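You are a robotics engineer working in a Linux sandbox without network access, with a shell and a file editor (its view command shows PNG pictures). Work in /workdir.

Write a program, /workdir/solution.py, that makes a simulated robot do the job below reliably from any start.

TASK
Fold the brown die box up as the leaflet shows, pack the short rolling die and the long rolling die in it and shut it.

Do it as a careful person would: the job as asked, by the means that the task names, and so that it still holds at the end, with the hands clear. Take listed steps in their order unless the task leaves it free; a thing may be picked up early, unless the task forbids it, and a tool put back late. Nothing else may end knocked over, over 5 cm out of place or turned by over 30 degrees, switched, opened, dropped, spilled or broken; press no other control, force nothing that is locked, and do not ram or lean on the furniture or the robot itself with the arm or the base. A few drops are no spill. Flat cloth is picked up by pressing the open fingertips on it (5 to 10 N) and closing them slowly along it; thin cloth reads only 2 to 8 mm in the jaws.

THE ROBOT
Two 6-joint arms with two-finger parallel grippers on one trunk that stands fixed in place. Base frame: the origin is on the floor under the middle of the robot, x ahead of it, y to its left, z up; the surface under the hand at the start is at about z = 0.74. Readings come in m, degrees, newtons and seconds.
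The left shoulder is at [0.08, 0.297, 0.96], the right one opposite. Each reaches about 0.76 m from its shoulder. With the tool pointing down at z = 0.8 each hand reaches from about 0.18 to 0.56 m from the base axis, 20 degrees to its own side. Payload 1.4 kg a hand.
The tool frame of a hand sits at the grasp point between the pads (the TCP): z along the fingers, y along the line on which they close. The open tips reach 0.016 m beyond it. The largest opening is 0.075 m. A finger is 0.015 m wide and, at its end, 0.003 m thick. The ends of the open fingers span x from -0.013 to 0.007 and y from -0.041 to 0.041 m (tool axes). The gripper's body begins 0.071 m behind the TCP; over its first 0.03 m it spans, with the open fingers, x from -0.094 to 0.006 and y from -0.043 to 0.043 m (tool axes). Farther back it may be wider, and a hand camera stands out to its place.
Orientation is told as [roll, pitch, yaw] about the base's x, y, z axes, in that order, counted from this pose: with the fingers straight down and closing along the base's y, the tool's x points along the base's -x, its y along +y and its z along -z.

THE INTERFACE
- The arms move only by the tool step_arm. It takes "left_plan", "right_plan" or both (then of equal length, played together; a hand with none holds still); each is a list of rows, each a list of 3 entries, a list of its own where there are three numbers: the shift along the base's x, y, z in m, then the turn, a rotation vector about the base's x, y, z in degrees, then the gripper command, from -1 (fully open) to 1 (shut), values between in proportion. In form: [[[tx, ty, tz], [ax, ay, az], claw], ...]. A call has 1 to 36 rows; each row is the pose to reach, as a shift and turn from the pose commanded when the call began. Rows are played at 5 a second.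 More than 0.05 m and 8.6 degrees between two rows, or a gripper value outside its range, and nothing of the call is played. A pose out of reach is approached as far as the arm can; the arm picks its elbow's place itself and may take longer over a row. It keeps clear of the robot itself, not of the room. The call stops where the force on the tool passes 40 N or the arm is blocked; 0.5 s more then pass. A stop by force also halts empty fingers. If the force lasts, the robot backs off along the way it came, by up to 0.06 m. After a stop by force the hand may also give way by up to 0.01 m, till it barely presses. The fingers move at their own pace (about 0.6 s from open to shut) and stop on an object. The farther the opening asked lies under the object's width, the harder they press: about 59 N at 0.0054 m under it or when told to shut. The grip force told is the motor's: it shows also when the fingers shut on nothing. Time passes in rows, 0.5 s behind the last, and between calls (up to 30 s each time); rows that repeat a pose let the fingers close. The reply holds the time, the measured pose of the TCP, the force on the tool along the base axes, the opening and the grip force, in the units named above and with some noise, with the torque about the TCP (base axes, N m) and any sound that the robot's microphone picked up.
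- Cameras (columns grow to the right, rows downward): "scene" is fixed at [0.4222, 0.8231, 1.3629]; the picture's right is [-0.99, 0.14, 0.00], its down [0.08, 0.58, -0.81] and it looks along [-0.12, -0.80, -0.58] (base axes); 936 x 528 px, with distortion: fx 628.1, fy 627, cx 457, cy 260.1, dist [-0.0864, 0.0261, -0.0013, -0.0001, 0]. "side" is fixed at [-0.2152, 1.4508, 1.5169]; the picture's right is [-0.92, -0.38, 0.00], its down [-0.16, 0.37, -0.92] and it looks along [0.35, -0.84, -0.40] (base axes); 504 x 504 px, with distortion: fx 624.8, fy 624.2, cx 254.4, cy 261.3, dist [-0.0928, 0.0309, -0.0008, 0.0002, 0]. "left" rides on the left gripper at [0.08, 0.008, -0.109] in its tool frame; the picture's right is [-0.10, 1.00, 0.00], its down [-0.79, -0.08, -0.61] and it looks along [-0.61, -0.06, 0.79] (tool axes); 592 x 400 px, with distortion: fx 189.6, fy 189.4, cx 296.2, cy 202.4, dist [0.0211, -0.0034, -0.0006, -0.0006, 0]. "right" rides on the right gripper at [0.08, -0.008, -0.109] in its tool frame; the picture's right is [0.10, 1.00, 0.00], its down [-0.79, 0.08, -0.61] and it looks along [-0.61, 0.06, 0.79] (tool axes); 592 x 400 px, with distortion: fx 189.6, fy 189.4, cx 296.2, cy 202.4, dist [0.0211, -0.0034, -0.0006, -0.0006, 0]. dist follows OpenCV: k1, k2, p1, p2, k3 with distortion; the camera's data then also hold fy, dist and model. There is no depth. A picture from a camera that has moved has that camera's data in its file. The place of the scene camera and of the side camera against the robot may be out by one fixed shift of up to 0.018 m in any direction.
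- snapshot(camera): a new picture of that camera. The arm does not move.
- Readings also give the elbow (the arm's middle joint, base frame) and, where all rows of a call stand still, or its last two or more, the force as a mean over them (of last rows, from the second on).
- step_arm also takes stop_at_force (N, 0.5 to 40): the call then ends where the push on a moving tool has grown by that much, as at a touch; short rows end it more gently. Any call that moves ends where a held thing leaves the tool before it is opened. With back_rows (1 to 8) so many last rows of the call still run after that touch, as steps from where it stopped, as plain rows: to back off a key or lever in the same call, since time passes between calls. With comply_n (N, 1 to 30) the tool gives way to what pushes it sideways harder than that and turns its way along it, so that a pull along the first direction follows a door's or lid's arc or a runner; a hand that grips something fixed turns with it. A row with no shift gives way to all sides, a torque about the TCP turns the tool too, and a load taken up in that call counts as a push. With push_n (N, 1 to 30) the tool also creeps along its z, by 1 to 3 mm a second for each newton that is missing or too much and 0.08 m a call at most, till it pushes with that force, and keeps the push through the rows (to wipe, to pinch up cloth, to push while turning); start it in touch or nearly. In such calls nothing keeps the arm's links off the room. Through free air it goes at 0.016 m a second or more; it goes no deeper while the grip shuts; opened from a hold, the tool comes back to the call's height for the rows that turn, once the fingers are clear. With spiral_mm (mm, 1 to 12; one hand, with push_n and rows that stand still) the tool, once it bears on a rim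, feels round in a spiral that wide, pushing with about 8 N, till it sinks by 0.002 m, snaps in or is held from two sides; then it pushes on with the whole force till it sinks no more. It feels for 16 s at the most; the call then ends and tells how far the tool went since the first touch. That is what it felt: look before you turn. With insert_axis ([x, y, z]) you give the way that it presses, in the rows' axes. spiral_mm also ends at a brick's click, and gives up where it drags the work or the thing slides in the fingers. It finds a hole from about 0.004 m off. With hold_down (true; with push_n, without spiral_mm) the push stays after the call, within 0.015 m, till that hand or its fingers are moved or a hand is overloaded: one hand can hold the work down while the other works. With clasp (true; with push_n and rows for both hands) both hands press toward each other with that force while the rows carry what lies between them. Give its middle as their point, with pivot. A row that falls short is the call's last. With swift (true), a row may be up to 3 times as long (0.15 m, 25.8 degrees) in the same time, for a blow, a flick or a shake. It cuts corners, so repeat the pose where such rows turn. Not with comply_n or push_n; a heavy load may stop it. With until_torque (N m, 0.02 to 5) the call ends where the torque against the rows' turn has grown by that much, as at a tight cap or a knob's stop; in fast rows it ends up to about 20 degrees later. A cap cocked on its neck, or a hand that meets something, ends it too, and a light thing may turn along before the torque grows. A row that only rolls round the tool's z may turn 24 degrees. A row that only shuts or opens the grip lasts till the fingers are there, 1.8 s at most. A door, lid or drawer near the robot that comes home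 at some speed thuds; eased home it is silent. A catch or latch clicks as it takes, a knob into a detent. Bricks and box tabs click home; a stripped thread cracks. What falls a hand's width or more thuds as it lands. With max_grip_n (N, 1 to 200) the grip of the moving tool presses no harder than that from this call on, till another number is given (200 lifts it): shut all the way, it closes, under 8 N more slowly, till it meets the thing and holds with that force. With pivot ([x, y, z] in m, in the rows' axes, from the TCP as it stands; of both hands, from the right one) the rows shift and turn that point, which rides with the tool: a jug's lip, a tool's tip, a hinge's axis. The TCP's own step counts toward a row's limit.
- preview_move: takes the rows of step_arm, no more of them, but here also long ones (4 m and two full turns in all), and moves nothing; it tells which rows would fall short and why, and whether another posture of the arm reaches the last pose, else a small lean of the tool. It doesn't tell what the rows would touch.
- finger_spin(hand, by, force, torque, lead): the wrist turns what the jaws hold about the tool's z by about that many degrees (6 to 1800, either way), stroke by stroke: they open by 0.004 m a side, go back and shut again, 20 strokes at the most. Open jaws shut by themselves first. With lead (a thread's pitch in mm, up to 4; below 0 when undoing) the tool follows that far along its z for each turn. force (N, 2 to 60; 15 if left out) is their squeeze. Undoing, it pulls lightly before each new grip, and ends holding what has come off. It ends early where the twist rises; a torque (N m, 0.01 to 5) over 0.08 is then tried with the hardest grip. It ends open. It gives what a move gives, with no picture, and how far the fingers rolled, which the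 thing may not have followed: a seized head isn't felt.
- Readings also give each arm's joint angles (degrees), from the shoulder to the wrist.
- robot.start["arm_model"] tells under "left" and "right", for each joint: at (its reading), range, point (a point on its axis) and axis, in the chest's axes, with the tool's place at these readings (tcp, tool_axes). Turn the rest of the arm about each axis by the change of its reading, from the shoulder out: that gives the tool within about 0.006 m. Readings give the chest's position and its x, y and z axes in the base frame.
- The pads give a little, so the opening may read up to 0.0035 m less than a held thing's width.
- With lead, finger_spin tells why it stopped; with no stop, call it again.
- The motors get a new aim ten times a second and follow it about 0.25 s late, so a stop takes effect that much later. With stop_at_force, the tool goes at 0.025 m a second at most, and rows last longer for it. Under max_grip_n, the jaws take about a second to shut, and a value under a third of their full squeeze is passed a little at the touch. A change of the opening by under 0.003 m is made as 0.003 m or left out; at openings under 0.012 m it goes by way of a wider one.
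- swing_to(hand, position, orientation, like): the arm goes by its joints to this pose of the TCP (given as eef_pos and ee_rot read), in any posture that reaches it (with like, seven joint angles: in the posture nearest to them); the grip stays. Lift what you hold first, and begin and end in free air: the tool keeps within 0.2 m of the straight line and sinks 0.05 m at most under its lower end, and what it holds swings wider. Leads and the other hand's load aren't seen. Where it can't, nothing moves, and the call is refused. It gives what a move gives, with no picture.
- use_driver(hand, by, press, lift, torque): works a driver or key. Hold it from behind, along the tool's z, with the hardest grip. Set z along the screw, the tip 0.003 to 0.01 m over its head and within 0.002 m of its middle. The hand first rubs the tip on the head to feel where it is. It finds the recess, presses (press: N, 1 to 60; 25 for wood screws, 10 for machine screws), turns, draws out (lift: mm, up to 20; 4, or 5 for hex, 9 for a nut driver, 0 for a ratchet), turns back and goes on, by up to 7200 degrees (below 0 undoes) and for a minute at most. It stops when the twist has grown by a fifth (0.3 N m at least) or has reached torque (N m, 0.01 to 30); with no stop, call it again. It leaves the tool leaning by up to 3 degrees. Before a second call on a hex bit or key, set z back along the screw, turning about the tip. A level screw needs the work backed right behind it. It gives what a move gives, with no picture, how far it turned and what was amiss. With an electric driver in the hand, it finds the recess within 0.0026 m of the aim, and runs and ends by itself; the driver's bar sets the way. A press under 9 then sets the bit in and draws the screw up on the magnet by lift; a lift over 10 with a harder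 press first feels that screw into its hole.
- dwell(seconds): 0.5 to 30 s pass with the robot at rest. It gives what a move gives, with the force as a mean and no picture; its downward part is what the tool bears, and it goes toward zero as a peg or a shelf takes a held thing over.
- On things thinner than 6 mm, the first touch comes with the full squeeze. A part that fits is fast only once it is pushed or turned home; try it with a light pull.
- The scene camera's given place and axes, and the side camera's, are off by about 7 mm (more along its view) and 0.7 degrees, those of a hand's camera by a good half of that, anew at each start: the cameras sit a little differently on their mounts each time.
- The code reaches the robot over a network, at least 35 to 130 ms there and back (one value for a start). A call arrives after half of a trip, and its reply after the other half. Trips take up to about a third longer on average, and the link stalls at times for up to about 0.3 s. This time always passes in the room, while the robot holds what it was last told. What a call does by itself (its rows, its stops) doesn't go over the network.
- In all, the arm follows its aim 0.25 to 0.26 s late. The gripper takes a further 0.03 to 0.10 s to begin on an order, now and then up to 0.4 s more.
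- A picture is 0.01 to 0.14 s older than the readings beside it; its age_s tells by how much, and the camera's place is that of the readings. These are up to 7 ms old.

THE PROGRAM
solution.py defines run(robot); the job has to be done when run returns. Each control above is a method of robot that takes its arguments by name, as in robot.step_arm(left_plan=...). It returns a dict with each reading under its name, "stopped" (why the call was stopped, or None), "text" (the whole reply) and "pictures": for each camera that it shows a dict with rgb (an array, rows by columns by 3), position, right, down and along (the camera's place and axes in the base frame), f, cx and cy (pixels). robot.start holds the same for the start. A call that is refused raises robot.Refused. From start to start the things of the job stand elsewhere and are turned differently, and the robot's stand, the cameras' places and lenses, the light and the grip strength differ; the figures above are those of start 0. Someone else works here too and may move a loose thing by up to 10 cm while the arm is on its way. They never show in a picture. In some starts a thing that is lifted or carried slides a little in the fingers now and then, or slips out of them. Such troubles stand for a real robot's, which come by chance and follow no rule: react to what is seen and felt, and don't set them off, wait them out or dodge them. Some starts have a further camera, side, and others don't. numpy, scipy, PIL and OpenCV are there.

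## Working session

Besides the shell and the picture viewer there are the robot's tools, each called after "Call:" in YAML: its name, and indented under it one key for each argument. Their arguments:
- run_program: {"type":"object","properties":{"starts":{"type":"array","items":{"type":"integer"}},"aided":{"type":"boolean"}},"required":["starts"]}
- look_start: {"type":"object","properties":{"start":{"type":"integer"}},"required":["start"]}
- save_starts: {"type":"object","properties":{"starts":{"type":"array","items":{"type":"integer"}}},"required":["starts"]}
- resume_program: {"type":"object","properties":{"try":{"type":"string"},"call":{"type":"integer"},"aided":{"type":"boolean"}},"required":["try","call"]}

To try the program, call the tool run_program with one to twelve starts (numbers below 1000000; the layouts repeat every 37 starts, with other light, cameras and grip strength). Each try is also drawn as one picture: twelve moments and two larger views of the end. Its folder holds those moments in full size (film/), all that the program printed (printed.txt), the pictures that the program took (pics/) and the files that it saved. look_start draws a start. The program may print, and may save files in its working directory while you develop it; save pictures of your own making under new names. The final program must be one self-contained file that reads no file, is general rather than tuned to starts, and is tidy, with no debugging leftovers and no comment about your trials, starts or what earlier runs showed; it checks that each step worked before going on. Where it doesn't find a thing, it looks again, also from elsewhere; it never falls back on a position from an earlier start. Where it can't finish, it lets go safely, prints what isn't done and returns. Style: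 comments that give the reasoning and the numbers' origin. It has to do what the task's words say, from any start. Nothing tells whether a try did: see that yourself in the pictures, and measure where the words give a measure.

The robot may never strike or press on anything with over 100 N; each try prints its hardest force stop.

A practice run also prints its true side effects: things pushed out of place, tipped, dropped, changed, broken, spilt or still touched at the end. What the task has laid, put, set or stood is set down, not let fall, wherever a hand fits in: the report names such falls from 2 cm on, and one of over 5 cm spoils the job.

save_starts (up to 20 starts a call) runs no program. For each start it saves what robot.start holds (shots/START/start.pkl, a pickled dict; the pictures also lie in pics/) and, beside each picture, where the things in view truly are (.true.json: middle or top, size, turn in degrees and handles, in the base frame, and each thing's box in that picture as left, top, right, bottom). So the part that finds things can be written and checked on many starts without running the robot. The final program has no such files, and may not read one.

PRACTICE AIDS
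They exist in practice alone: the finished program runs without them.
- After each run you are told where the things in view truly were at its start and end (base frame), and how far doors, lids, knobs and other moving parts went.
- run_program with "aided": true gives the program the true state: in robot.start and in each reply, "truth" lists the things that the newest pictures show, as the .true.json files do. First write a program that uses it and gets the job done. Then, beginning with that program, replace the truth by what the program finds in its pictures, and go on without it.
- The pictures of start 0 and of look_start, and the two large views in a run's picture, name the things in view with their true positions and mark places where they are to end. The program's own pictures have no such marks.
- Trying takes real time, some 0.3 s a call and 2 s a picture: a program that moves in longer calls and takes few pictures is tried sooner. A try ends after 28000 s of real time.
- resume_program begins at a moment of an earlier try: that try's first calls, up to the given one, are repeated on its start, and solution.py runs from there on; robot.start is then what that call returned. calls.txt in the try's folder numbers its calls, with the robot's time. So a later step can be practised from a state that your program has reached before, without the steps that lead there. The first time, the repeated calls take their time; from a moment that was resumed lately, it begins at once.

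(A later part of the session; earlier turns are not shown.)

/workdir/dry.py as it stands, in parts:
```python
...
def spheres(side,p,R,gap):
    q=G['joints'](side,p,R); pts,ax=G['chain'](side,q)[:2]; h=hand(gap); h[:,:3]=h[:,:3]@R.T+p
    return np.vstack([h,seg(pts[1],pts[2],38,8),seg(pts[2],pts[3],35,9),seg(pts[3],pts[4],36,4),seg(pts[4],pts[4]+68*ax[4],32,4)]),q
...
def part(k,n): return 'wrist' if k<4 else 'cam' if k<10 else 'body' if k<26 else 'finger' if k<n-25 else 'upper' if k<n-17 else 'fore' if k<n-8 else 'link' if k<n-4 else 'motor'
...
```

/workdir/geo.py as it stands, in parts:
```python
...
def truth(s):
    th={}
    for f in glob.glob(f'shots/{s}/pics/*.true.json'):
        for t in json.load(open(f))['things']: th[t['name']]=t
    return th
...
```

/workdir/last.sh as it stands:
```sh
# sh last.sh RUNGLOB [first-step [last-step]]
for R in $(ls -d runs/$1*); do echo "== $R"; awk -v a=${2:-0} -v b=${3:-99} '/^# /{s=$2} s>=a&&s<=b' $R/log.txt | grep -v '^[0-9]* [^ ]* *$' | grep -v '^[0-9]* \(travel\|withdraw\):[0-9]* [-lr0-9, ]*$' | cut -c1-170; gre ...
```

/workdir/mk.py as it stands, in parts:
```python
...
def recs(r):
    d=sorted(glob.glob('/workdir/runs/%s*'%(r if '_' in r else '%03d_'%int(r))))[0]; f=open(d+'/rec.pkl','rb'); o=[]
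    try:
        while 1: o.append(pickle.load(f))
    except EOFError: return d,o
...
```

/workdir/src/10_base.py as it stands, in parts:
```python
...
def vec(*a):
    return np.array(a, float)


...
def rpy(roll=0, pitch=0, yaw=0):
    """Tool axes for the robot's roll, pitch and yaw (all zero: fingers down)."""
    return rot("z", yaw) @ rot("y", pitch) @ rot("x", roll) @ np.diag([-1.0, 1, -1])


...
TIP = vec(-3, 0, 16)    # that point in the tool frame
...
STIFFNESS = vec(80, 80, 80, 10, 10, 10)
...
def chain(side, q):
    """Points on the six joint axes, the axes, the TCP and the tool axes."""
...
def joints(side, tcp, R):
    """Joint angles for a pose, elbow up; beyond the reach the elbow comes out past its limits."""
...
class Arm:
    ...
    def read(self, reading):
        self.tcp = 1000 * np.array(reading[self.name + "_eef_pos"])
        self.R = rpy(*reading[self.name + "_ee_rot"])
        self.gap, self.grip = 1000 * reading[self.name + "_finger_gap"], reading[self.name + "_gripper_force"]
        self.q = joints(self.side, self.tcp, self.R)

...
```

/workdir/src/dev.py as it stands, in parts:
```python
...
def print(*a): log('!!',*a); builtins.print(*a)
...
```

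```bash
cd /workdir && cat src/dev.py mk.py dry.py
```

```text
# ---- development layer
import pickle,sys,re,time,zlib,builtins
LOG=open('log.txt','w')
def log(*a): builtins.print(*[np.round(x,1).tolist() if isinstance(x,(np.ndarray,float)) else x for x in a],file=LOG,flush=True)
def print(*a): log('!!',*a); builtins.print(*a)
SH={'left side':'Ls','right side':'Rs','left front ear':'Lf','right front ear':'Rf','left back ear':'Lb','right back ear':'Rb','front wall':'F','wall top':'T','inner wall':'I','back wall':'B','lid':'Lid','left lid wing':'Lw','right lid wing':'Rw','lid flap':'Fl'}
MINE={k.replace('lid ','').replace(' wall','').replace('wall ',''):v for k,v in SH.items()}
def dump(job):
    P=lambda a: tuple(a) if isinstance(a,Aim) else a
    return pickle.dumps(dict(arms=[{k:P(v) for k,v in a.__dict__.items()} for a in job.arms],scene=job.eyes.scene,box=job.box and job.box.state,
        holder=job.holder and job.holder.name,dies=[d.state for d in job.dies],free=None if job.free is None else zlib.compress(job.free.tobytes()),
        place=job.place and (*job.place.p[:2],job.place.yaw),sightings=[(s.arm and s.arm.name,*s[1:]) for s in job.eyes.sightings],places=job.eyes.places,extra={k:v for k,v in job.__dict__.items() if k in('locked','lidded')}))
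def caller():
    f=sys._getframe(2); names=[]
    while f:
        if f.f_code.co_name not in('call','send','play','<lambda>','move','wait','take','<listcomp>','strive','work','go','run','traced','timed','<module>','look','locate','approach','step','wrapped'): names.append(f.f_code.co_name+':'+str(f.f_lineno-f.f_code.co_firstlineno))
        if f.f_code.co_name=='work': break
        f=f.f_back
    return names[0] if names else '?'
class Link:
    """logs every call"""
    def __init__(s,r): s.r=r; s.start=r.start; s.n=0; s.th={}; s.job=None; s.step=None; s.prev={}; s.note(r.start); s.Refused=r.Refused; s.out=open('rec.pkl','wb'); s.dry=type(r).__name__=='Fake'; s.last=None
    def note(s,r):
        for t in r.get('truth',[]): s.th[t['name']]=t
        s.fresh={t['name'] for t in r.get('truth',[])}
    def ang(s,k): return s.th['brown die box '+{v:k for k,v in SH.items()}[k]]['now']
    def box(s):
        b=s.th['brown die box']; return Box(b['centre'][0]*1000,b['centre'][1]*1000,b['yaw']+90).but({m:s.ang(v) for m,v in MINE.items() if 'brown die box '+{v:k for k,v in SH.items()}[v] in s.th})
    def state(s,full=False):
        if 'brown die box' not in s.th: return ''
        b=s.th['brown die box']; now={v:(round(s.ang(v)),) for k,v in SH.items() if 'brown die box '+k in s.th}
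        now['@']=(*np.round(np.array(b['centre'])*1000-[0,0,741]),wrap(b['yaw']+90),b['tilt'])
        for k in('short','long'):
            d=s.th.get(k+' rolling die')
            if d: now[k]=(*np.round(np.array(d['centre'])*1000-[0,0,748]),(d['yaw']+90)%180-90,d['tilt'])
        ch={k:v for k,v in now.items() if full or abs(np.array(v)-s.prev.get(k,0)).max()>1.6}; s.prev.update(ch)
        return ' '.join(k+'='+','.join('%d'%round(x) for x in v) for k,v in ch.items())
    def errors(s,B):
        if 'brown die box' not in s.th: return ' '.join('%s=%.0f'%(MINE.get(k,k),v) for k,v in B.state.items() if abs(v)>3)
        T=s.box().state; return ' '.join('%s%+.0f'%(MINE.get(k,k),wrap(B.state[k]-T[k])) for k in B.state if abs(wrap(B.state[k]-T[k]))>(2.5 if k in('x','y','yaw') else 4.5))
    def flush(s):
        if s.last: s.last['job']=dump(s.job); s.last['step']=s.step; pickle.dump(s.last,s.out); s.out.flush(); s.last=None
    def __getattr__(s,name):
        def call(**k):
            s.flush(); tag=caller()
            r=getattr(s.r,name)(**k); s.n+=1; s.note(r); b=s.job
            e=dict(n=s.n,name=name,tag=tag,th=dict(s.th),fresh=s.fresh,r={k:v for k,v in r.items() if k not in('pictures','text','truth')})
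            if name=='snapshot': e['cam']=k['camera']; e['pic']={**r['pictures'][k['camera']],'rgb':None}
            elif name!='preview_move':
                o=[]
                for a in b.arms:
                    a.read(r)
                    if a.name+'_plan' in k:
                        d=np.round(a.where().p-a.aim.p)
                        if abs(d).max()>3.5 and len(k[a.name+'_plan'])<36: o.append('%s%d,%d,%d'%(a.name[0],*d))
                        if .7<a.gap<72 and abs(a.gap-a.aim.gap)>1.5 and len(k[a.name+'_plan'])<36: o.append('g%.1f'%a.gap)
                x=[l.replace('; the commanded pose is now the measured one','').replace('stopped in ','')[:130] for l in r['text'].split('\n') if l and not re.match('(left|right)(_| joints)|chest|t:|truth|stops so',l)]
                log(s.n,tag,*o,s.state(),*x)
            s.last=e
            return r
        return call
def setup(robot):
    global STATE
    L=Link(robot)
    if STATE: STATE=STATE[0][1] if L.dry else min(STATE,key=lambda s:abs(s[0]-np.r_[robot.start['t']/1000,robot.start['left_eef_pos'],robot.start['right_eef_pos']]).sum())[1]
    if STATE: L.start={**robot.start,'pictures':pickle.loads(STATE)[3]}
    for p in L.start['pictures'].values(): p.setdefault('rgb',np.zeros((9,9,3)))
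    j=L.job=Job(L); first=0
    if STATE:
        L.n,th,d,_,first=pickle.loads(STATE); L.th={**th,**L.th}; d=pickle.loads(d); A={a.name:a for a in j.arms}
        for a,e in zip(j.arms,d['arms']): a.__dict__.update({k:v for k,v in e.items() if k not in('rest','lookout')}); a.aim=Aim(*a.aim); a.command=Aim(*a.command) if len(a.command)==4 else Aim(*a.command,a.aim.gap,np.zeros(3))
        j.eyes.scene=d['scene']; j.box=Box(0,0,0).but(d['box']); j.holder=A.get(d['holder']); j.dies=[Die(0,0,0,0).but(v) for v in d['dies']]
        j.free=np.frombuffer(zlib.decompress(d['free']),np.uint8).reshape(GRID.shape[:2]); j.place=Frame(*d['place']); j.eyes.places=d['places']; j.eyes.sightings=[Sighting(A.get(s[0]),*s[1:]) for s in d['sightings']]; j.__dict__.update(d['extra'])
    else: pickle.dump({c:{k:v for k,v in p.items() if k!='rgb'} for c,p in robot.start['pictures'].items()},open('cams.pkl','wb'))
    return L,j,first
_play=Robot.play
def play(s,rows,**k): s.link.flush(); _play(s,rows,**k)
Robot.play=play
_fit=fit; FITS=[]
def fit(*a,**k): r=_fit(*a,**k); FITS.append(r); return r
_look=Handling.locate
def look(s,a,bent,loose):
    n=len(FITS)
    try: return _look(s,a,bent,loose)
    finally:
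        f=max(FITS[n:],key=lambda f:f.points-2*f.strays,default=None)
        if f: log('   look %d/%d'%(f.points,f.strays)+'*'*(len(FITS)-n-2),s.link.errors(s.box),*[x.name[0]+str(x.nudge.round().astype(int).tolist()).replace(' ','') for x in a if abs(x.nudge).max()>2])
Handling.locate=look
_survey=Preparing.survey
def survey(s,views):
    n=len(FITS)
    try: return _survey(s,views)
    finally: log('   survey',*['%d/%d'%(f.points,f.strays) for f in FITS[n:]],s.link.errors(s.box),*[len(a.tip_errors) for a in s.arms])
Preparing.survey=survey
_follow=Preparing.follow
def follow(s,die,arm):
    r=_follow(s,die,arm); log('   die',die_error(s.link,die)); return r
Preparing.follow=follow
def die_error(L,die):
    T=[t for n,t in L.th.items() if 'rolling' in n]
    if not T: return die.frame.p[:2].round().tolist()
    t=min(T,key=lambda t:np.linalg.norm(np.array(t['centre'][:2])*1000-die.frame.p[:2]))
    return '%s %+d,%+d %+d L%d'%(t['name'][:5],*(die.frame.p[:2]-np.array(t['centre'][:2])*1000).round(),(die.state['yaw']-t['yaw']+90)%180-90,die.state['length'])
class Stop(Exception): pass
def run(robot):
    L,j,first=setup(robot); fails=[0]
    if L.dry: robot.patch(globals(),L,j)
    def wrapped(i,what,f):
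        def step():
            L.step=i; L.flush(); L.step=None; log('#',i,what,'t=%d'%j.reply['t'])
            try: f()
            except Trouble as e:
                fails[0]+=1
                if fails[0]>FAILS: log('!! STOP',e); L.snapshot(camera='scene'); raise Stop(e)
                raise
            if i==0: log('   dies',*[die_error(L,d) for d in j.dies],'place',j.place.p[:2],j.place.yaw)
        return what,step
    try:
        u=j.work([wrapped(i,*s) for i,s in enumerate(j.steps())][first:LAST+1]); L.step=None if u else LAST+1; log('END',u,L.state(True))
    except Stop: pass
    finally: L.flush()
SPLIT={}; SNAP={}
_send=Robot.send
def send(s,poses,options):
    tag=caller_of(); n=SPLIT.get(tag,SPLIT.get(tag.split(':')[0],36))
    r=_send(s,{a:r[:n] for a,r in poses.items()},options)
    if n<36:
        log('      at',*[(a.name[0],s.bench.local(a.where().p).round().astype(int).tolist(),round(a.gap)) for a in poses])
        for c in SNAP.get(tag,()): s.link.snapshot(camera=c)
    return r
def caller_of(): return caller()
Robot.send=send
"""python3 mk.py [last=N] [fails=N] [RUN_startN STEP] [extra.py] | final"""
import sys,pickle,glob,re,os
def recs(r):
    d=sorted(glob.glob('/workdir/runs/%s*'%(r if '_' in r else '%03d_'%int(r))))[0]; f=open(d+'/rec.pkl','rb'); o=[]
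    try:
        while 1: o.append(pickle.load(f))
    except EOFError: return d,o
if __name__=='__main__':
    opt=dict(last=99,fails=2); opt.update({a.split('=')[0]:int(a.split('=')[1]) for a in sys.argv[1:] if '=' in a})
    extra=[a for a in sys.argv[1:] if a.endswith('.py')]; pos=[a for a in sys.argv[1:] if '=' not in a and not a.endswith('.py')]
    core='\n\n'.join(open(f).read() for f in sorted(glob.glob('src/[0-9]*.py'))); st=None
    if pos==['final']: open('solution.py','w').write(core); sys.exit()
    for run,step in zip(pos[::2],pos[1::2]):
        step,_,k=step.partition('.'); d,rec=recs(run); r=[r for r in rec if r['step']==int(step)][int(k or 0)]; q=[x['r'] for x in rec if x['n']<=r['n'] and 'left_eef_pos' in x['r']][-1]
        cams=pickle.load(open(sorted(glob.glob('runs/*_start'+d.split('start')[1]+'/cams.pkl'))[-1],'rb'))
        st=(st or [])+[([q['t']/1000,*q['left_eef_pos'],*q['right_eef_pos']],pickle.dumps((r['n'],r['th'],r['job'],cams,int(step))))]; print(d,'call',r['n'],r['tag'],r['name'])
    open('solution.py','w').write('STATE=%r; LAST=%d; FAILS=%d\n'%(st,opt['last'],opt['fails'])+core+''.join('\n\n'+open(f).read() for f in ['src/dev.py']+extra))
"""dry run of solution.py on an ideal robot: reach, row limits, arm-to-arm clearance"""
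import numpy as np,pickle,os,sys,copy
from geo import truth
src=open('solution.py').read(); S=[int(a) for a in sys.argv[1:] if a.isdigit()] or [22]; V='v' in sys.argv; DATA={n:(truth(n),pickle.load(open('shots/%d/start.pkl'%n,'rb'))) for n in S}
os.makedirs('/tmp/dry',exist_ok=True); os.chdir('/tmp/dry')
G={'__name__':'sol'}; exec(compile(src,'solution.py','exec'),G)
from scipy.spatial.transform import Rotation as Ro
def seg(a,b,r,n): return [(*(np.array(a)+t*(np.array(b)-a)),r) for t in np.linspace(0,1,n)]
def hand(gap):
    s=seg([-44,0,-166],[-44,0,-110],33,4)+seg([80,0,-109],[80,0,-109],22,1)+seg([0,0,-140],[70,0,-115],8,5)
    for x in (-79,-55,-33,-9): s+=seg([x,-30,-86],[x,30,-86],17,4)
    for f in (-1,1):
        for d,x0,t in ((3,-9,3),(12,-17,5),(25,-28,7),(38,-38,10),(50,-49,14),(65,-65,19)): s+=seg([2-t/4,f*(gap+t)/2,16-d],[x0,f*(gap+t)/2,16-d],t/2+1,2+d//10)
    return np.array(s)
def spheres(side,p,R,gap):
    q=G['joints'](side,p,R); pts,ax=G['chain'](side,q)[:2]; h=hand(gap); h[:,:3]=h[:,:3]@R.T+p
    return np.vstack([h,seg(pts[1],pts[2],38,8),seg(pts[2],pts[3],35,9),seg(pts[3],pts[4],36,4),seg(pts[4],pts[4]+68*ax[4],32,4)]),q
def body(S): S=np.vstack([S[:-25],S[-17:]]); return min((np.hypot(S[:,0]+60,S[:,1])-S[:,3]-45).min(),(np.hypot(np.maximum(S[:,0]-160,0),np.maximum(S[:,2]-855,0))-S[:,3]-15).min())
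def part(k,n): return 'wrist' if k<4 else 'cam' if k<10 else 'body' if k<26 else 'finger' if k<n-25 else 'upper' if k<n-17 else 'fore' if k<n-8 else 'link' if k<n-4 else 'motor'
class Fake:
    class Refused(Exception): pass
    def __init__(s):
        s.th=copy.deepcopy(th0); s.t=0; s.c={h:[np.array(st0[h+'_eef_pos'])*1000,G['rpy'](*st0[h+'_ee_rot']),75] for h in('left','right')}
        if G['STATE']:
            n,s.th,arms,_,_=pickle.loads(G['STATE'][0][1])
            for d in pickle.loads(arms)['arms']: s.c[d['name']]=[*d['command'][:2],max(d['aim'][2],0)]
        s.start=s.reply()
    def setbox(s,f): s.th['brown die box']={**s.th['brown die box'],'centre':[f.p[0]/1000,f.p[1]/1000,.741],'yaw':f.yaw-90}
    def reply(s,text=''):
        r=dict(stopped=None,text=text,truth=list(s.th.values()),pictures=st0['pictures'],t=s.t)
        for h,(p,R,g) in s.c.items():
            r[h+'_eef_pos']=p/1000; r[h+'_ee_rot']=Ro.from_matrix(R@np.diag([-1.,1,-1])).as_euler('xyz',degrees=True); r[h+'_finger_gap']=g/1000; r[h+'_wrist_force']=np.zeros(3); r[h+'_gripper_force']=0; r[h+'_joint angles']=[0]*7
        return r
    def step_arm(s,**k):
        c0=dict(s.c); plans={h:k[h+'_plan'] for h in s.c if h+'_plan' in k}; cl=1e9; mg=1e9; low=1e9
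        for i in range(len(list(plans.values())[0])):
            for h,pl in plans.items():
                t,a,g=pl[i]; n=[c0[h][0]+np.array(t)*1000,G['turn'](a)@c0[h][1],37.5*(1-g)]
                if np.linalg.norm(n[0]-s.c[h][0])>50 or np.linalg.norm(G['rotvec'](n[1]@s.c[h][1].T))>8.6: print('ROW TOO LONG',i,h,np.linalg.norm(n[0]-s.c[h][0]),np.linalg.norm(G['rotvec'](n[1]@s.c[h][1].T)))
                s.c[h]=n
            (A,qa),(B,qb)=spheres(1,*s.c['left']),spheres(-1,*s.c['right'])
            D=np.linalg.norm(A[:,None,:3]-B[None,:,:3],axis=2)-A[:,None,3]-B[None,:,3]
            if D.min()<cl: cl=D.min(); who='/'.join(part(k,len(A)) for k in np.unravel_index(D.argmin(),D.shape))+'@%d'%i
            for S in A,B:
                d=body(S)
                if d<cl: cl=d; who='BODY'
            for h,q in(('left',qa),('right',qb)):
                if h in plans: mg=min(mg,(q-G['LIMITS'][0]).min(),(G['LIMITS'][1]-q).min())
        s.t+=.2*(i+1)+.6; return s.reply('clear %d margin %d %s T%d'%(cl,mg,who,s.t))
    def dwell(s,seconds): s.t+=seconds; return s.reply()
    def snapshot(s,camera): return s.reply()
    def patch(s,G,L,j):
        H,P=G['Handling'],G['Preparing']
        H.look=lambda *a,**k:0; P.follow=lambda *a:0; H.check_grip=staticmethod(lambda *a:0); G['Robot'].strive=lambda s,*m,**k:(s.move(*[(x[0],x[1]._replace(force=x[1].force+3*x[2])) for x in m],step=6),[0,0])[1]
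        ex=G['expect']; G['expect']=lambda c,m: ex(c or 'reach' not in str(m),m)
        def survey(s,views):
            ps=[G['Picture'](st0['pictures'][c]) for c in('left','right','scene')]
            if s.box is None: s.box=G['Box'](*(L.box().state[k] for k in('x','y','yaw')))
            s.eyes.take=lambda arm=None: ps[2]; s.eyes.sight=lambda *a: True; s.eyes.calibrate=lambda: s.box; s.find_blank=lambda: (s.withdraw(*s.arms),ps)[1]
            try: G['_survey'](s,views)
            except G['Trouble'] as e:
                if 'clearly' not in str(e): raise
            for p in ps: p.dies=lambda: [G['Die'](t['centre'][0]*1000,t['centre'][1]*1000,t['yaw'],64 if 'short' in n else 80) for n,t in L.th.items() if 'rolling' in n]
            return ps
        P.survey=survey
        rel=H.release
        def release(s):
            if s.holder is not None and s.holder.aim.force[2]>-15: s.holder.gap=3
            rel(s)
        H.release=release
import re
for n in S:
    th0,st0=DATA[n]; G={'__name__':'sol'}; exec(compile(src,'solution.py','exec'),G); G['FAILS']=0
    G['run'](Fake()); o=[]; T=''
    for l in open('log.txt'):
        m=re.search(r'clear (-?\d+) margin (-?\d+) (\S+) (T\d+)',l)
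        if m: T=m[4]
        if m and(V or int(m[1])<22 or int(m[2])<3): o.append(' '.join(l.split()[:2])+' c%s m%s %s'%m.groups()[:3])
        elif l[:2]=='!!' or 'place' in l and len(S)>1: o.append(l.strip()[l.find('place') if 'place' in l else 0:])
    print(n,T,' | '.join(o))
```

```bash
cd /workdir && grep -h "leant\|struck\|rammed" runs/051*/log.txt | awk '{print $2}' | sort | uniq -c; grep -l "leant" runs/051*/printed.txt; for d in runs/04[3-9]* runs/050*; do echo -n "$d "; awk '/^# 7/{f=1} /^# 8/{f=0} f' $d/log.txt | grep -E "fold_up:(3[0-9]|4[0-9])" | grep -E "T=|I=" | sed -E 's/ [lr]-?[0-9]+,-?[0-9]+,-?[0-9]+//g; s/^[0-9]+ fold_up//' | tr '\n' ' '; echo; done; cat rd.py
```

```text
      1 fold_ear:15
     10 raise_front:23
     10 raise_front:25
     10 raise_front:26
      1 raise_front:45
runs/043_start0 :30 T=8 I=2 @=386,-3,1,90,0 stopped in row 11 (left hand): the arm was blocked (hand on something outside); the commanded pose is now the measured one 
runs/044_start0 :30 T=17 I=4 :35 T=111 I=13 :39 T=64 I=4 
runs/045_start0 :30 T=18 I=1 :35 T=113 I=10 :39 T=65 I=1 
runs/046_start0 :30 T=20 I=4 :35 T=111 I=13 :39 T=64 I=4 
runs/047_start13 :30 T=20 I=5 :35 T=107 I=14 :39 T=62 I=5 
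runs/047_start18 :30 T=18 I=1 :35 T=112 I=11 :37 T=114 I=9 :39 T=65 I=1 
runs/047_start24 :30 T=10 I=20 :35 T=74 I=55 :39 T=41 I=30 
runs/047_start31 :30 T=19 I=4 :35 T=108 I=13 :39 T=62 I=4 
runs/047_start6 :30 T=17 I=5 :35 T=104 I=14 :37 T=106 :39 T=60 I=5 
runs/047_start9 :30 T=17 I=5 :35 T=110 I=14 :37 T=112 I=12 :39 T=64 I=5 
runs/048_start24 
runs/049_start18 
runs/050_start9 
"""python3 rd.py RUN a b hand : readings"""
import sys,mk,numpy as np
_,o=mk.recs(sys.argv[1]); h=sys.argv[4]
for e in o:
    r=e['r']
    if int(sys.argv[2])<=e['n']<=int(sys.argv[3]) and h+'_eef_pos' in r: print(e['n'],e['tag'],(1000*np.array(r[h+'_eef_pos'])-[0,0,740]).round().astype(int).tolist(),np.round(r[h+'_ee_rot']).astype(int).tolist(),'F',np.round(r[h+'_wrist_force']).astype(int).tolist(),'g%.1f %.0fN'%(1000*r[h+'_finger_gap'],r[h+'_gripper_force']))
```

```bash
cd /workdir && grep -h "leant" runs/051*/log.txt | grep -E "fold_ear|:45" | cut -c1-200; python3 dry.py 11 v | tr '|' '\n' | grep -E "fold_up|raise_front|hold_tray|clamp:|fold_ear" | awk '{print $1,$2,$3,$4,$5}' | tr '\n' ';' | cut -c1-3500; cat runs/051_start11/printed.txt | head -20; ls runs/051_start11 runs/051_start11/film
```

```text
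162 fold_ear:15 Rf=142 the right forearm leant on something, up to 5 N
207 raise_front:45 r-1,1,-16  the right forearm leant on something, up to 4 N
12 clamp:3 c117 m37 BODY;25 clamp:3 c114 m30 BODY;49 fold_up:31 c83 m44 BODY;50 fold_up:32 c84 m53 BODY;51 fold_up:34 c83 m52 finger/body@7;53 fold_up:37 c83 m49 BODY;54 fold_up:41 c83 m47 BODY;55 fold_up:42 c83 m46 BODY;56 fold_up:43 c83 m48 BODY;58 fold_up:46 c83 m45 BODY;62 fold_up:31 c86 m43 BODY;63 fold_up:32 c77 m51 body/finger@14;64 fold_up:34 c65 m51 body/finger@6;66 fold_up:37 c86 m49 BODY;67 fold_up:41 c86 m48 BODY;68 fold_up:42 c86 m48 BODY;69 fold_up:43 c86 m50 BODY;71 fold_up:46 c86 m51 BODY;75 clamp:3 c58 m58 BODY;80 hold_tray:7 c108 m50 BODY;84 fold_ear:15 c55 m16 motor/finger@35;85 fold_ear:15 c54 m49 motor/finger@0;87 fold_ear:17 c57 m39 BODY;89 fold_ear:15 c28 m14 BODY;90 fold_ear:15 c57 m38 BODY;92 fold_ear:17 c57 m30 BODY;98 fold_up:31 c104 m45 body/finger@1;99 fold_up:32 c27 m54 body/finger@14;100 fold_up:34 c12 m51 body/finger@6;102 fold_up:37 c47 m51 body/finger@0;103 fold_up:41 c107 m47 BODY;104 fold_up:42 c84 m40 body/finger@15;105 fold_up:43 c16 m34 finger/finger@10;107 fold_up:46 c36 m40 finger/finger@0;111 hold_tray:7 c108 m50 BODY;113 clamp:3 c57 m40 BODY;114 raise_front:23 c39 m6 motor/body@19;116 raise_front:26 c57 m13 BODY;117 raise_front:28 c57 m32 BODY;118 raise_front:45 c34 m27 motor/body@19;119 raise_front:48 c44 m40 motor/body@0;121 raise_front:51 c50 m40 motor/body@0;122 raise_front:56 c49 m36 motor/body@0;123 raise_front:57 c57 m39 BODY;124 raise_front:58 c54 m39 motor/motor@12;125 raise_front:59 c50 m40 motor/body@13;126 raise_front:56 c49 m36 motor/body@0;127 raise_front:57 c57 m39 BODY;128 raise_front:58 c54 m39 motor/motor@12;129 raise_front:59 c50 m40 motor/body@13;130 raise_front:56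 c49 m36 motor/body@0;131 raise_front:57 c57 m39 BODY;132 raise_front:58 c54 m39 motor/motor@12;133 raise_front:59 c50 m40 motor/body@13;134 raise_front:60 c43 m27 motor/body@1;136 clamp:3 c57 m52 BODY;143 fold_ear:15 c23 m46 finger/body@35;144 fold_ear:15 c23 m57 finger/body@0;146 fold_ear:17 c33 m53 body/motor@0;148 fold_ear:15 c21 m18 finger/body@35;149 fold_ear:15 c19 m43 finger/body@0;151 fold_ear:17 c36 m31 finger/body@0;164 clamp:3 c67 m32 BODY;171 clamp:3 c112 m57 BODY;177 clamp:3 c65 m34 BODY;194 clamp:3 c75 m48 BODY;206 clamp:3 c55 m48 BODY;
Could not pack the long die: the right hand does not reach [433.   5. 840.].
Could not pack the long die: the die has got into the box.
runs/051_start11:
calls.txt
cams.pkl
film
film.png
log.txt
pics
printed.txt
rec.pkl
solution.py

runs/051_start11/film:
00_0s.png
01_53s.png
02_126s.png
03_191s.png
04_259s.png
05_437s.png
06_477s.png
07_586s.png
08_665s.png
09_730s.png
10_895s.png
11_930s.png
```

```bash
cd /workdir && cat > clr.py <<'E'
"""python3 clr.py RUN [limit]: arm-to-arm clearance from the readings"""
import sys,mk,numpy as np,glob
G={'__name__':'x'}; exec(''.join(open(f).read() for f in sorted(glob.glob('src/[01]0*.py'))),G)
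src=open('dry.py').read(); exec(src[src.index('def seg'):src.index('class Fake')])
_,o=mk.recs(sys.argv[1]); lim=float(sys.argv[2]) if len(sys.argv)>2 else 35
for e in o:
    r=e['r']
    if 'left_eef_pos' not in r: continue
    (A,qa),(B,qb)=[spheres(s,1000*np.array(r[h+'_eef_pos']),G['rpy'](*r[h+'_ee_rot']),1000*r[h+'_finger_gap']) for h,s in(('left',1),('right',-1))]
    D=np.linalg.norm(A[:,None,:3]-B[None,:,:3],axis=2)-A[:,None,3]-B[None,:,3]; i,j=np.unravel_index(D.argmin(),D.shape)
    if D.min()<lim: print(e['n'],e['tag'],int(D.min()),part(i,len(A)),part(j,len(A)),A[i,:3].round(),B[j,:3].round(),qa.round(),qb.round())
E
python3 clr.py 051_start11 45; grep -l "fold_ear:15.*leant" runs/051*/log.txt; grep -l "raise_front:45.*leant" runs/051*/log.txt
```

```text
146 fold_ear:15 31 body finger [434.  33. 848.] [448. -23. 857.] [-31.  42. 106.  18. -21. -30.] [ 24.  51.  82.  36.  37. -57.]
147 fold_ear:15 28 body finger [434.  33. 848.] [452. -19. 856.] [-31.  42. 106.  18. -21. -30.] [ 25.  52.  80.  37.  37. -57.]
148 fold_ear:16 27 body finger [434.  33. 848.] [452. -19. 856.] [-31.  42. 106.  18. -21. -30.] [ 25.  52.  80.  37.  37. -57.]
151 fold_ear:15 41 body finger [364.  36. 846.] [329. -23. 854.] [-31.  43. 106.  18. -21. -30.] [ 39.  23. 136. -10.  25. -46.]
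152 fold_ear:15 40 body finger [364.  36. 846.] [325. -19. 852.] [-31.  42. 106.  18. -21. -30.] [ 39.  24. 137. -11.  24. -45.]
153 fold_ear:16 40 body finger [364.  37. 846.] [325. -19. 852.] [-31.  42. 106.  18. -21. -30.] [ 39.  24. 136. -11.  24. -45.]
160 travel:2 31 finger finger [386. -82. 893.] [ 387. -131.  895.] [-42.  35. 100.  11. -32.  43.] [15. 31. 99. 49. 10. 17.]
164 press:1 28 finger finger [386. -87. 841.] [ 381. -129.  842.] [-42.  45. 102.  -0. -31.  42.] [15. 31. 99. 49. 11. 17.]
166 fold_up:32 23 finger body [387. -89. 843.] [ 398. -139.  848.] [-42.  45. 102.  -1. -31.  42.] [ 17.  42. 101.  35.  10.  19.]
167 fold_up:34 8 finger finger [387. -89. 843.] [ 388. -116.  840.] [-42.  45. 102.  -1. -31.  42.] [20. 37. 98. 43.  9. 21.]
168 fold_up:36 8 finger finger [387. -89. 843.] [ 388. -116.  841.] [-42.  45. 102.  -1. -31.  42.] [20. 37. 98. 43.  9. 22.]
173 fold_up:42 38 finger finger [381. -89. 770.] [ 383. -133.  772.] [-42.  45. 102.  -0. -31.  42.] [  7.  43. 107.  28.  42.  10.]
174 fold_up:43 -2 finger finger [383. -92. 772.] [382. -90. 774.] [-42.  45. 102.  -1. -31.  42.] [ 11.  45. 107.  20.  50.  16.]
175 fold_up:44 -2 finger finger [383. -92. 772.] [382. -90. 774.] [-42.  45. 102.  -1. -31.  42.] [ 11.  45. 107.  20.  50.  16.]
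190 raise_front:23 -1 motor motor [464.  72. 919.] [488.  34. 963.] [-29.  43. 105.  17. -25. -31.] [ 38.  61.  50.  87. -17.  43.]
191 raise_front:25 -1 motor motor [464.  72. 919.] [488.  35. 963.] [-29.  43. 105.  17. -25. -31.] [ 38.  61.  50.  87. -17.  43.]
193 raise_front:28 38 body finger [392.  37. 846.] [387. -20. 840.] [-30.  43. 105.  17. -23. -31.] [ 17.  40. 110.  10.  52.  29.]
194 raise_front:45 8 motor motor [460.  66. 921.] [485.  -1. 933.] [-30.  43. 105.  17. -23. -31.] [35. 52. 78. 52. -1. 36.]
195 raise_front:48 23 motor motor [461.  66. 921.] [486. -18. 930.] [-30.  43. 105.  17. -23. -31.] [34. 51. 82. 49. -1. 35.]
196 raise_front:50 23 motor motor [460.  66. 921.] [486. -18. 930.] [-30.  43. 105.  17. -23. -31.] [34. 51. 82. 49. -1. 35.]
197 raise_front:51 15 motor motor [460.  66. 921.] [485. -10. 924.] [-30.  43. 105.  17. -23. -31.] [34. 52. 80. 50. -1. 35.]
198 raise_front:56 16 motor motor [460.  66. 921.] [485.  -8. 944.] [-30.  43. 105.  17. -23. -31.] [35. 50. 79. 54. -2. 35.]
199 raise_front:57 24 motor motor [460.  65. 921.] [486. -16. 946.] [-30.  43. 105.  17. -23. -31.] [34. 49. 81. 52. -1. 35.]
200 raise_front:58 23 motor motor [460.  65. 921.] [486. -19. 918.] [-30.  43. 105.  17. -23. -31.] [33. 52. 82. 48. -1. 35.]
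201 raise_front:59 14 motor motor [460.  65. 921.] [485. -10. 922.] [-30.  43. 105.  17. -22. -31.] [34. 52. 80. 50. -1. 35.]
202 raise_front:60 29 motor body [460.  65. 921.] [462. -13. 915.] [-30.  43. 105.  17. -22. -31.] [35. 47. 73. 62. -2. 36.]
206 clamp:3 26 motor motor [460.  65. 922.] [428. -12. 957.] [-30.  43. 105.  17. -22. -31.] [ 38.  38. 102.  27. -12.  38.]
207 clamp_front:8 26 motor motor [460.  65. 922.] [428. -12. 957.] [-30.  43. 105.  17. -22. -31.] [ 38.  38. 102.  27. -12.  38.]
208 release:4 41 body motor [441.  77. 944.] [427. -12. 957.] [-25.  28. 104.  35. -23. -24.] [ 38.  38. 102.  27. -12.  38.]
211 travel:2 44 finger motor [428.  69. 951.] [452. -14. 959.] [-28.  15. 114.  28. -23.  47.] [36. 41. 97. 27. -8. 23.]
215 fold_ear:15 15 finger body [436.  26. 864.] [448. -14. 874.] [-25.  39. 104.   7. -32.  46.] [36. 41. 97. 27. -8. 23.]
216 fold_ear:15 12 finger body [439.  24. 864.] [448. -14. 874.] [-26.  40. 103.   8. -31.  46.] [36. 41. 97. 27. -8. 23.]
217 fold_ear:16 12 finger body [440.  24. 864.] [448. -14. 874.] [-26.  40. 103.   8. -31.  46.] [36. 41. 97. 27. -8. 23.]
220 fold_ear:15 22 finger body [344.   2. 864.] [383. -29. 855.] [-41.  24. 133. -14. -22.  32.] [36. 41. 97. 27. -8. 23.]
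221 fold_ear:15 23 finger body [341.  -1. 864.] [383. -29. 855.] [-42.  24. 133. -15. -21.  31.] [36. 41. 97. 27. -8. 23.]
222 fold_ear:16 23 finger body [341.  -2. 865.] [383. -29. 855.] [-42.  24. 133. -14. -21.  31.] [36. 41. 97. 27. -8. 23.]
227 carry:3 32 finger motor [427.  71. 953.] [426.  -4. 957.] [-28.  14. 115.  28. -22.  47.] [ 39.  39. 101.  27. -12.  35.]
267 fold_flap:15 31 motor motor [464.  67. 909.] [439. -11. 958.] [-30.  48.  87.  67.  25. -42.] [ 37.  40. 100.  27. -10.  28.]
268 fold_flap:17 31 motor motor [464.  67. 909.] [439. -11. 958.] [-30.  48.  87.  67.  25. -42.] [ 37.  40. 100.  27. -10.  28.]
354 shut:42 43 finger finger [398.   1. 842.] [398. -52. 848.] [-23.  36. 107.   9. -48. -29.] [30. 43. 86. 48.  9. 33.]
355 shut:42 43 finger finger [398.   1. 842.] [398. -53. 848.] [-23.  36. 107.   9. -48. -29.] [30. 43. 86. 48. 10. 33.]
356 shut:42 42 finger finger [398.   1. 842.] [398. -52. 847.] [-23.  36. 107.   9. -48. -29.] [30. 43. 86. 47. 10. 33.]
357 shut:42 41 finger finger [398.   1. 842.] [398. -51. 846.] [-23.  36. 107.   9. -48. -29.] [30. 42. 87. 46. 11. 33.]
358 shut:42 38 finger finger [398.   1. 842.] [398. -48. 846.] [-22.  36. 107.   9. -49. -29.] [30. 42. 87. 45. 12. 33.]
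359 shut:42 36 finger finger [398.   1. 843.] [398. -46. 845.] [-22.  36. 107.   9. -49. -29.] [30. 42. 88. 44. 13. 33.]
360 shut:44 34 finger finger [397.  -0. 843.] [398. -45. 845.] [-23.  36. 106.  12. -47. -29.] [30. 42. 88. 44. 13. 33.]
361 shut:44 33 finger finger [397.  -1. 842.] [398. -45. 845.] [-23.  36. 106.  12. -47. -29.] [30. 42. 88. 44. 13. 33.]
362 shut:44 31 finger finger [397.  -3. 840.] [398. -44. 845.] [-23.  36. 105.  12. -47. -29.] [30. 42. 88. 44. 13. 33.]
363 shut:44 26 finger finger [397.  -7. 832.] [398. -42. 834.] [-25.  37. 105.  12. -45. -30.] [30. 42. 88. 44. 14. 33.]
364 shut:44 26 finger finger [397.  -7. 832.] [398. -42. 834.] [-25.  37. 105.  12. -45. -30.] [30. 42. 88. 44. 14. 33.]
365 shut:44 26 finger finger [397.  -8. 832.] [398. -42. 834.] [-25.  37. 105.  12. -45. -30.] [30. 42. 88. 44. 14. 33.]
366 shut:44 27 finger finger [397.  -8. 825.] [397. -42. 820.] [-25.  38. 104.  12. -43. -30.] [30. 42. 88. 44. 13. 33.]
367 shut:44 27 finger finger [397.  -8. 821.] [398. -42. 820.] [-25.  38. 104.  12. -42. -30.] [30. 42. 88. 44. 13. 33.]
runs/051_start17/log.txt
runs/051_start24/log.txt
```

View /workdir/runs/051_start11/film/06_477s.png

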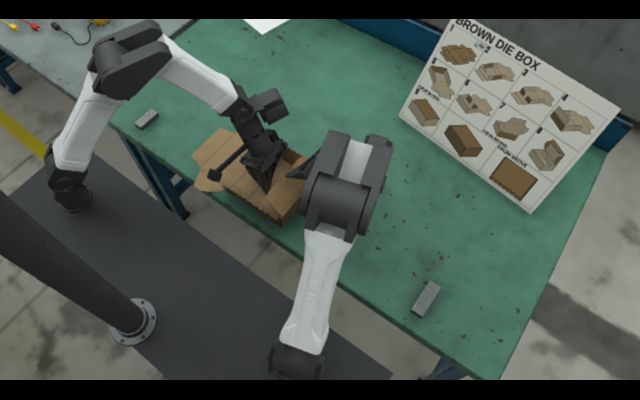

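```bash
cd /workdir && grep -B3 -A2 "fold_ear:15.*leant" runs/051_start17/log.txt | cut -c1-150; python3 clr.py 051_start17 60 | sed -n 1,14p; cat > t1.py <<'E'
import glob,numpy as np
G={'__name__':'x'}; exec(''.join(open(f).read() for f in sorted(glob.glob('src/[01]0*.py'))),G); globals().update({k:v for k,v in G.items() if k[:2]!='__'})
src=open('dry.py').read(); exec(src[src.index('def seg'):src.index('class Fake')])
def tcp(p,R): return vec(*p)+[390,0,740]-R@TIP
def clr(l,r):
    (A,qa),(B,qb)=spheres(1,tcp(*l[:2]),l[1],l[2]),spheres(-1,tcp(*r[:2]),r[1],r[2])
    D=np.linalg.norm(A[:,None,:3]-B[None,:,:3],axis=2)-A[:,None,3]-B[None,:,3]; return int(D.min())
for x in(0,-20,-35):
  for y,z in((-110,5),(-88,50),(-70,76)):
    print(x,y,z,[(t,joints(-1,tcp((x,y,z),rpy(t)),rpy(t))[2:4].round().astype(int).tolist()) for t in(-15,-22,-28,-34)])
for hold in [((-20,25,3),rpy(-25)),((-20,25,3),rpy(-25,-20)),((-10,25,3),rpy(-25,-25)),((0,25,3),rpy(-25,-30)),((-20,35,3),rpy(-30,-20)),((-20,25,3),rpy(-25,-10,25)),((-20,25,3),rpy(-15,-25,-40)),((0,25,3),rpy(0,-40,-75))]:
    pts,ax,_,_=chain(1,joints(1,tcp(*hold),hold[1])); give=np.degrees(np.cross(ax,vec(*hold[0])+[390,0,740]-pts)@vec(0,0,-20)/1000/STIFFNESS)
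    print(give.round(),[clr((*hold,0),((x,y,z),rpy(t),3)) for x in(-5,-25) for y,z,t in((-110,5,-28),(-88,50,-20),(-70,76,-20),(-50,60,0),(-55,8,0))])
E
python3 t1.py
```

```text
158 travel:2 
   look 289/56  r[1,0,4]
161 travel:2 
162 fold_ear:15 Rf=142 the right forearm leant on something, up to 5 N
163 fold_ear:15 g17.7 Rf=152
164 fold_ear:16 
162 fold_ear:15 52 body finger [453.  48. 835.] [447. -28. 842.] [-28.  47.  98.  29. -23. -32.] [ 23.  49.  84.  33.  41. -59.]
163 fold_ear:15 50 body finger [453.  48. 835.] [453. -27. 841.] [-28.  47.  98.  29. -23. -32.] [ 23.  50.  84.  33.  40. -59.]
164 fold_ear:16 49 body finger [453.  48. 835.] [452. -25. 841.] [-28.  47.  98.  29. -23. -32.] [ 24.  50.  83.  33.  40. -59.]
176 travel:2 42 finger finger [387. -73. 902.] [ 386. -136.  899.] [-39.  40.  93.  22. -34.  41.] [ 14.  29. 102.  45.  13.  15.]
180 press:1 46 finger finger [395. -70. 828.] [ 393. -129.  836.] [-38.  50.  94.  11. -33.  41.] [ 14.  29. 102.  45.  13.  15.]
182 fold_up:32 47 finger finger [413. -73. 828.] [ 416. -140.  815.] [-39.  50.  94.  10. -33.  41.] [ 16.  40. 105.  30.  13.  17.]
183 fold_up:34 28 finger finger [394. -73. 829.] [ 397. -117.  834.] [-39.  50.  94.  10. -33.  41.] [ 19.  34. 102.  38.  13.  20.]
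184 fold_up:36 27 finger finger [394. -73. 829.] [ 397. -116.  835.] [-39.  50.  94.  10. -33.  41.] [ 19.  34. 102.  38.  13.  20.]
190 fold_up:43 15 finger finger [396. -70. 792.] [391. -93. 783.] [-39.  50.  94.  10. -34.  41.] [ 10.  43. 111.  16.  53.  14.]
191 fold_up:44 15 finger finger [396. -70. 791.] [391. -93. 783.] [-38.  50.  94.  10. -34.  41.] [ 10.  43. 111.  16.  53.  14.]
206 raise_front:23 17 motor motor [491.  78. 906.] [485.  23. 967.] [-27.  48.  96.  28. -26. -33.] [ 37.  56.  59.  79. -13.  41.]
207 raise_front:25 17 motor motor [491.  78. 906.] [485.  23. 967.] [-27.  48.  96.  28. -26. -33.] [ 37.  56.  59.  79. -13.  41.]
209 raise_front:28 53 body finger [389.  44. 844.] [391. -29. 851.] [-28.  48.  96.  29. -25. -33.] [ 15.  38. 114.   6.  55.  26.]
210 raise_front:45 25 motor motor [489.  74. 908.] [481.  -9. 941.] [-28.  48.  96.  29. -24. -33.] [35. 49. 83. 47.  1. 35.]
0 -110 5 [(-15, [80, 55]), (-22, [73, 62]), (-28, [65, 69]), (-34, [57, 77])]
0 -88 50 [(-15, [72, 65]), (-22, [64, 73]), (-28, [55, 81]), (-34, [44, 90])]
0 -70 76 [(-15, [64, 72]), (-22, [54, 81]), (-28, [44, 90]), (-34, [25, 103])]
-20 -110 5 [(-15, [86, 52]), (-22, [79, 59]), (-28, [73, 66]), (-34, [65, 74])]
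-20 -88 50 [(-15, [79, 62]), (-22, [71, 70]), (-28, [64, 77]), (-34, [55, 85])]
-20 -70 76 [(-15, [72, 69]), (-22, [63, 78]), (-28, [54, 85]), (-34, [43, 95])]
-35 -110 5 [(-15, [91, 50]), (-22, [84, 58]), (-28, [77, 64]), (-34, [70, 72])]
-35 -88 50 [(-15, [83, 61]), (-22, [76, 68]), (-28, [69, 75]), (-34, [61, 83])]
-35 -70 76 [(-15, [77, 68]), (-22, [68, 75]), (-28, [60, 83]), (-34, [51, 91])]
[ 0.  6.  3.  2. 10.  2.] [3, -3, -2, 37, 24, -3, -4, -3, 35, 21]
[ 0.  6.  4. 11.  5.  2.] [22, 27, 19, 36, 33, 7, 14, 5, 36, 32]
[ 0.  6.  4. 13.  4.  2.] [22, 32, 23, 35, 33, 7, 18, 9, 35, 32]
[ 0.  6.  4. 15.  3.  2.] [22, 32, 23, 34, 33, 7, 23, 14, 34, 32]
[ 0.  5.  3. 11.  7.  2.] [35, 47, 37, 54, 51, 20, 33, 22, 54, 51]
[ 0.  6.  4. 11.  5.  2.] [22, 26, 19, 45, 36, 14, 12, 5, 41, 28]
[0. 6. 3. 7. 5. 1.] [0, -1, -7, 7, 5, -3, -15, -19, 8, 5]
[ 0.  6.  4. 12.  6.  0.] [12, 22, 15, 26, 18, 0, 10, 0, 21, 19]
```

```bash
cd /workdir && cat > t2.py <<'E'
from geo import truth
import numpy as np
for s in range(37):
    th=truth(s)
    print(s,[(n[:12],(np.array(t.get('centre',t.get('top')))*1000).round().astype(int).tolist(),round(t.get('yaw',0)),(np.array(t.get('size',0))*1000).round().astype(int).tolist()) for n,t in th.items() if 'box' not in n.split()[:3] and 'rolling' not in n])
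E
python3 t2.py | cut -c1-200; ls runs/051_start17/film
```

```text
0 []
1 []
2 []
3 []
4 []
5 []
6 []
7 []
8 []
9 []
10 []
11 []
12 []
13 []
14 [('leaflet', [607, -422, 873], -115, [420, 193, 265])]
15 []
16 []
17 []
18 []
19 []
20 []
21 [('leaflet', [566, -369, 873], -104, [420, 193, 265])]
22 []
23 []
24 []
25 []
26 []
27 []
28 []
29 []
30 []
31 []
32 []
33 []
34 []
35 []
36 []
00_0s.png
01_73s.png
02_114s.png
03_196s.png
04_316s.png
05_412s.png
06_501s.png
07_579s.png
08_692s.png
09_804s.png
10_840s.png
11_914s.png
```

View /workdir/runs/051_start17/film/04_316s.png

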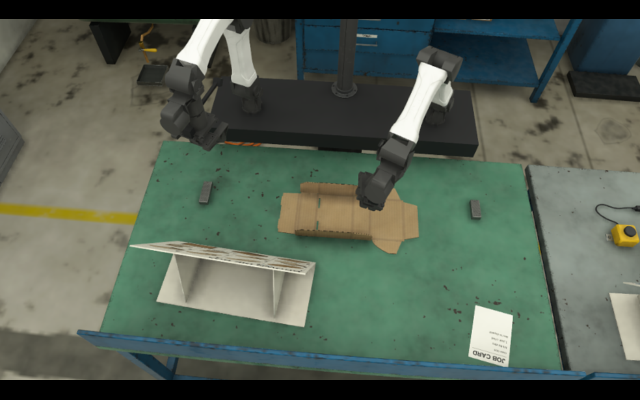

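```bash
cd /workdir && sh last.sh 051_start17 6 6 | cut -c1-170; python3 rd.py 051_start17 150 166 right; sed -n 160,164p runs/051_start17/calls.txt | cut -c1-200
```

```text
== runs/051_start17
# 6 fold in the front ears t=289
   look 387/6 x+5
147 clamp:3 g2.0 @=383,76,0,0,0
148 carry:3 g2.0 @=389,-4,2,90,1
   look 340/60* x+4 y+3
   look 436/49 x+4 y+3
157 press:1 l0,0,6 @=389,-4,0,90,0
   look 289/56  r[1,0,4]
162 fold_ear:15 Rf=142 the right forearm leant on something, up to 5 N
163 fold_ear:15 g17.7 Rf=152
165 fold_ear:17 Rf=90
167 fold_ear:15 Ls=84 Lf=147
168 fold_ear:15 Lf=152
170 fold_ear:17 Ls=80 Lf=90
   look 298/41  r[0,0,3]
152 travel:2 [274, -373, 220] [1, -2, -21] F [6, -2, 2] g74.5 0N
153 travel:2 [273, -373, 220] [1, -1, -21] F [4, -2, 1] g74.5 0N
156 hold_tray:7 [273, -373, 220] [1, -1, -21] F [4, -2, 0] g74.5 0N
157 press:1 [273, -373, 219] [1, -1, -21] F [2, -1, 0] g74.5 0N
158 travel:2 [391, -97, 136] [-1, -32, 91] F [-3, -2, 1] g74.5 0N
161 travel:2 [502, -113, 84] [22, -40, 76] F [-10, -2, 0] g0.0 40N
162 fold_ear:15 [458, -42, 42] [10, -42, 84] F [-3, -2, 2] g23.5 0N
163 fold_ear:15 [461, -40, 42] [10, -41, 84] F [-9, -5, 1] g17.7 1N
164 fold_ear:16 [461, -39, 42] [10, -41, 84] F [-4, -2, 1] g18.0 1N
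165 fold_ear:17 [468, -93, 93] [10, -42, 83] F [-2, 0, -2] g49.9 0N
166 travel:2 [271, -106, 93] [-22, -40, 104] F [5, 0, -1] g0.0 46N
160 327.2 s snapshot
161 330.6 s step_arm
162 338.4 s step_arm
163 339.3 s step_arm
164 345.9 s dwell
```

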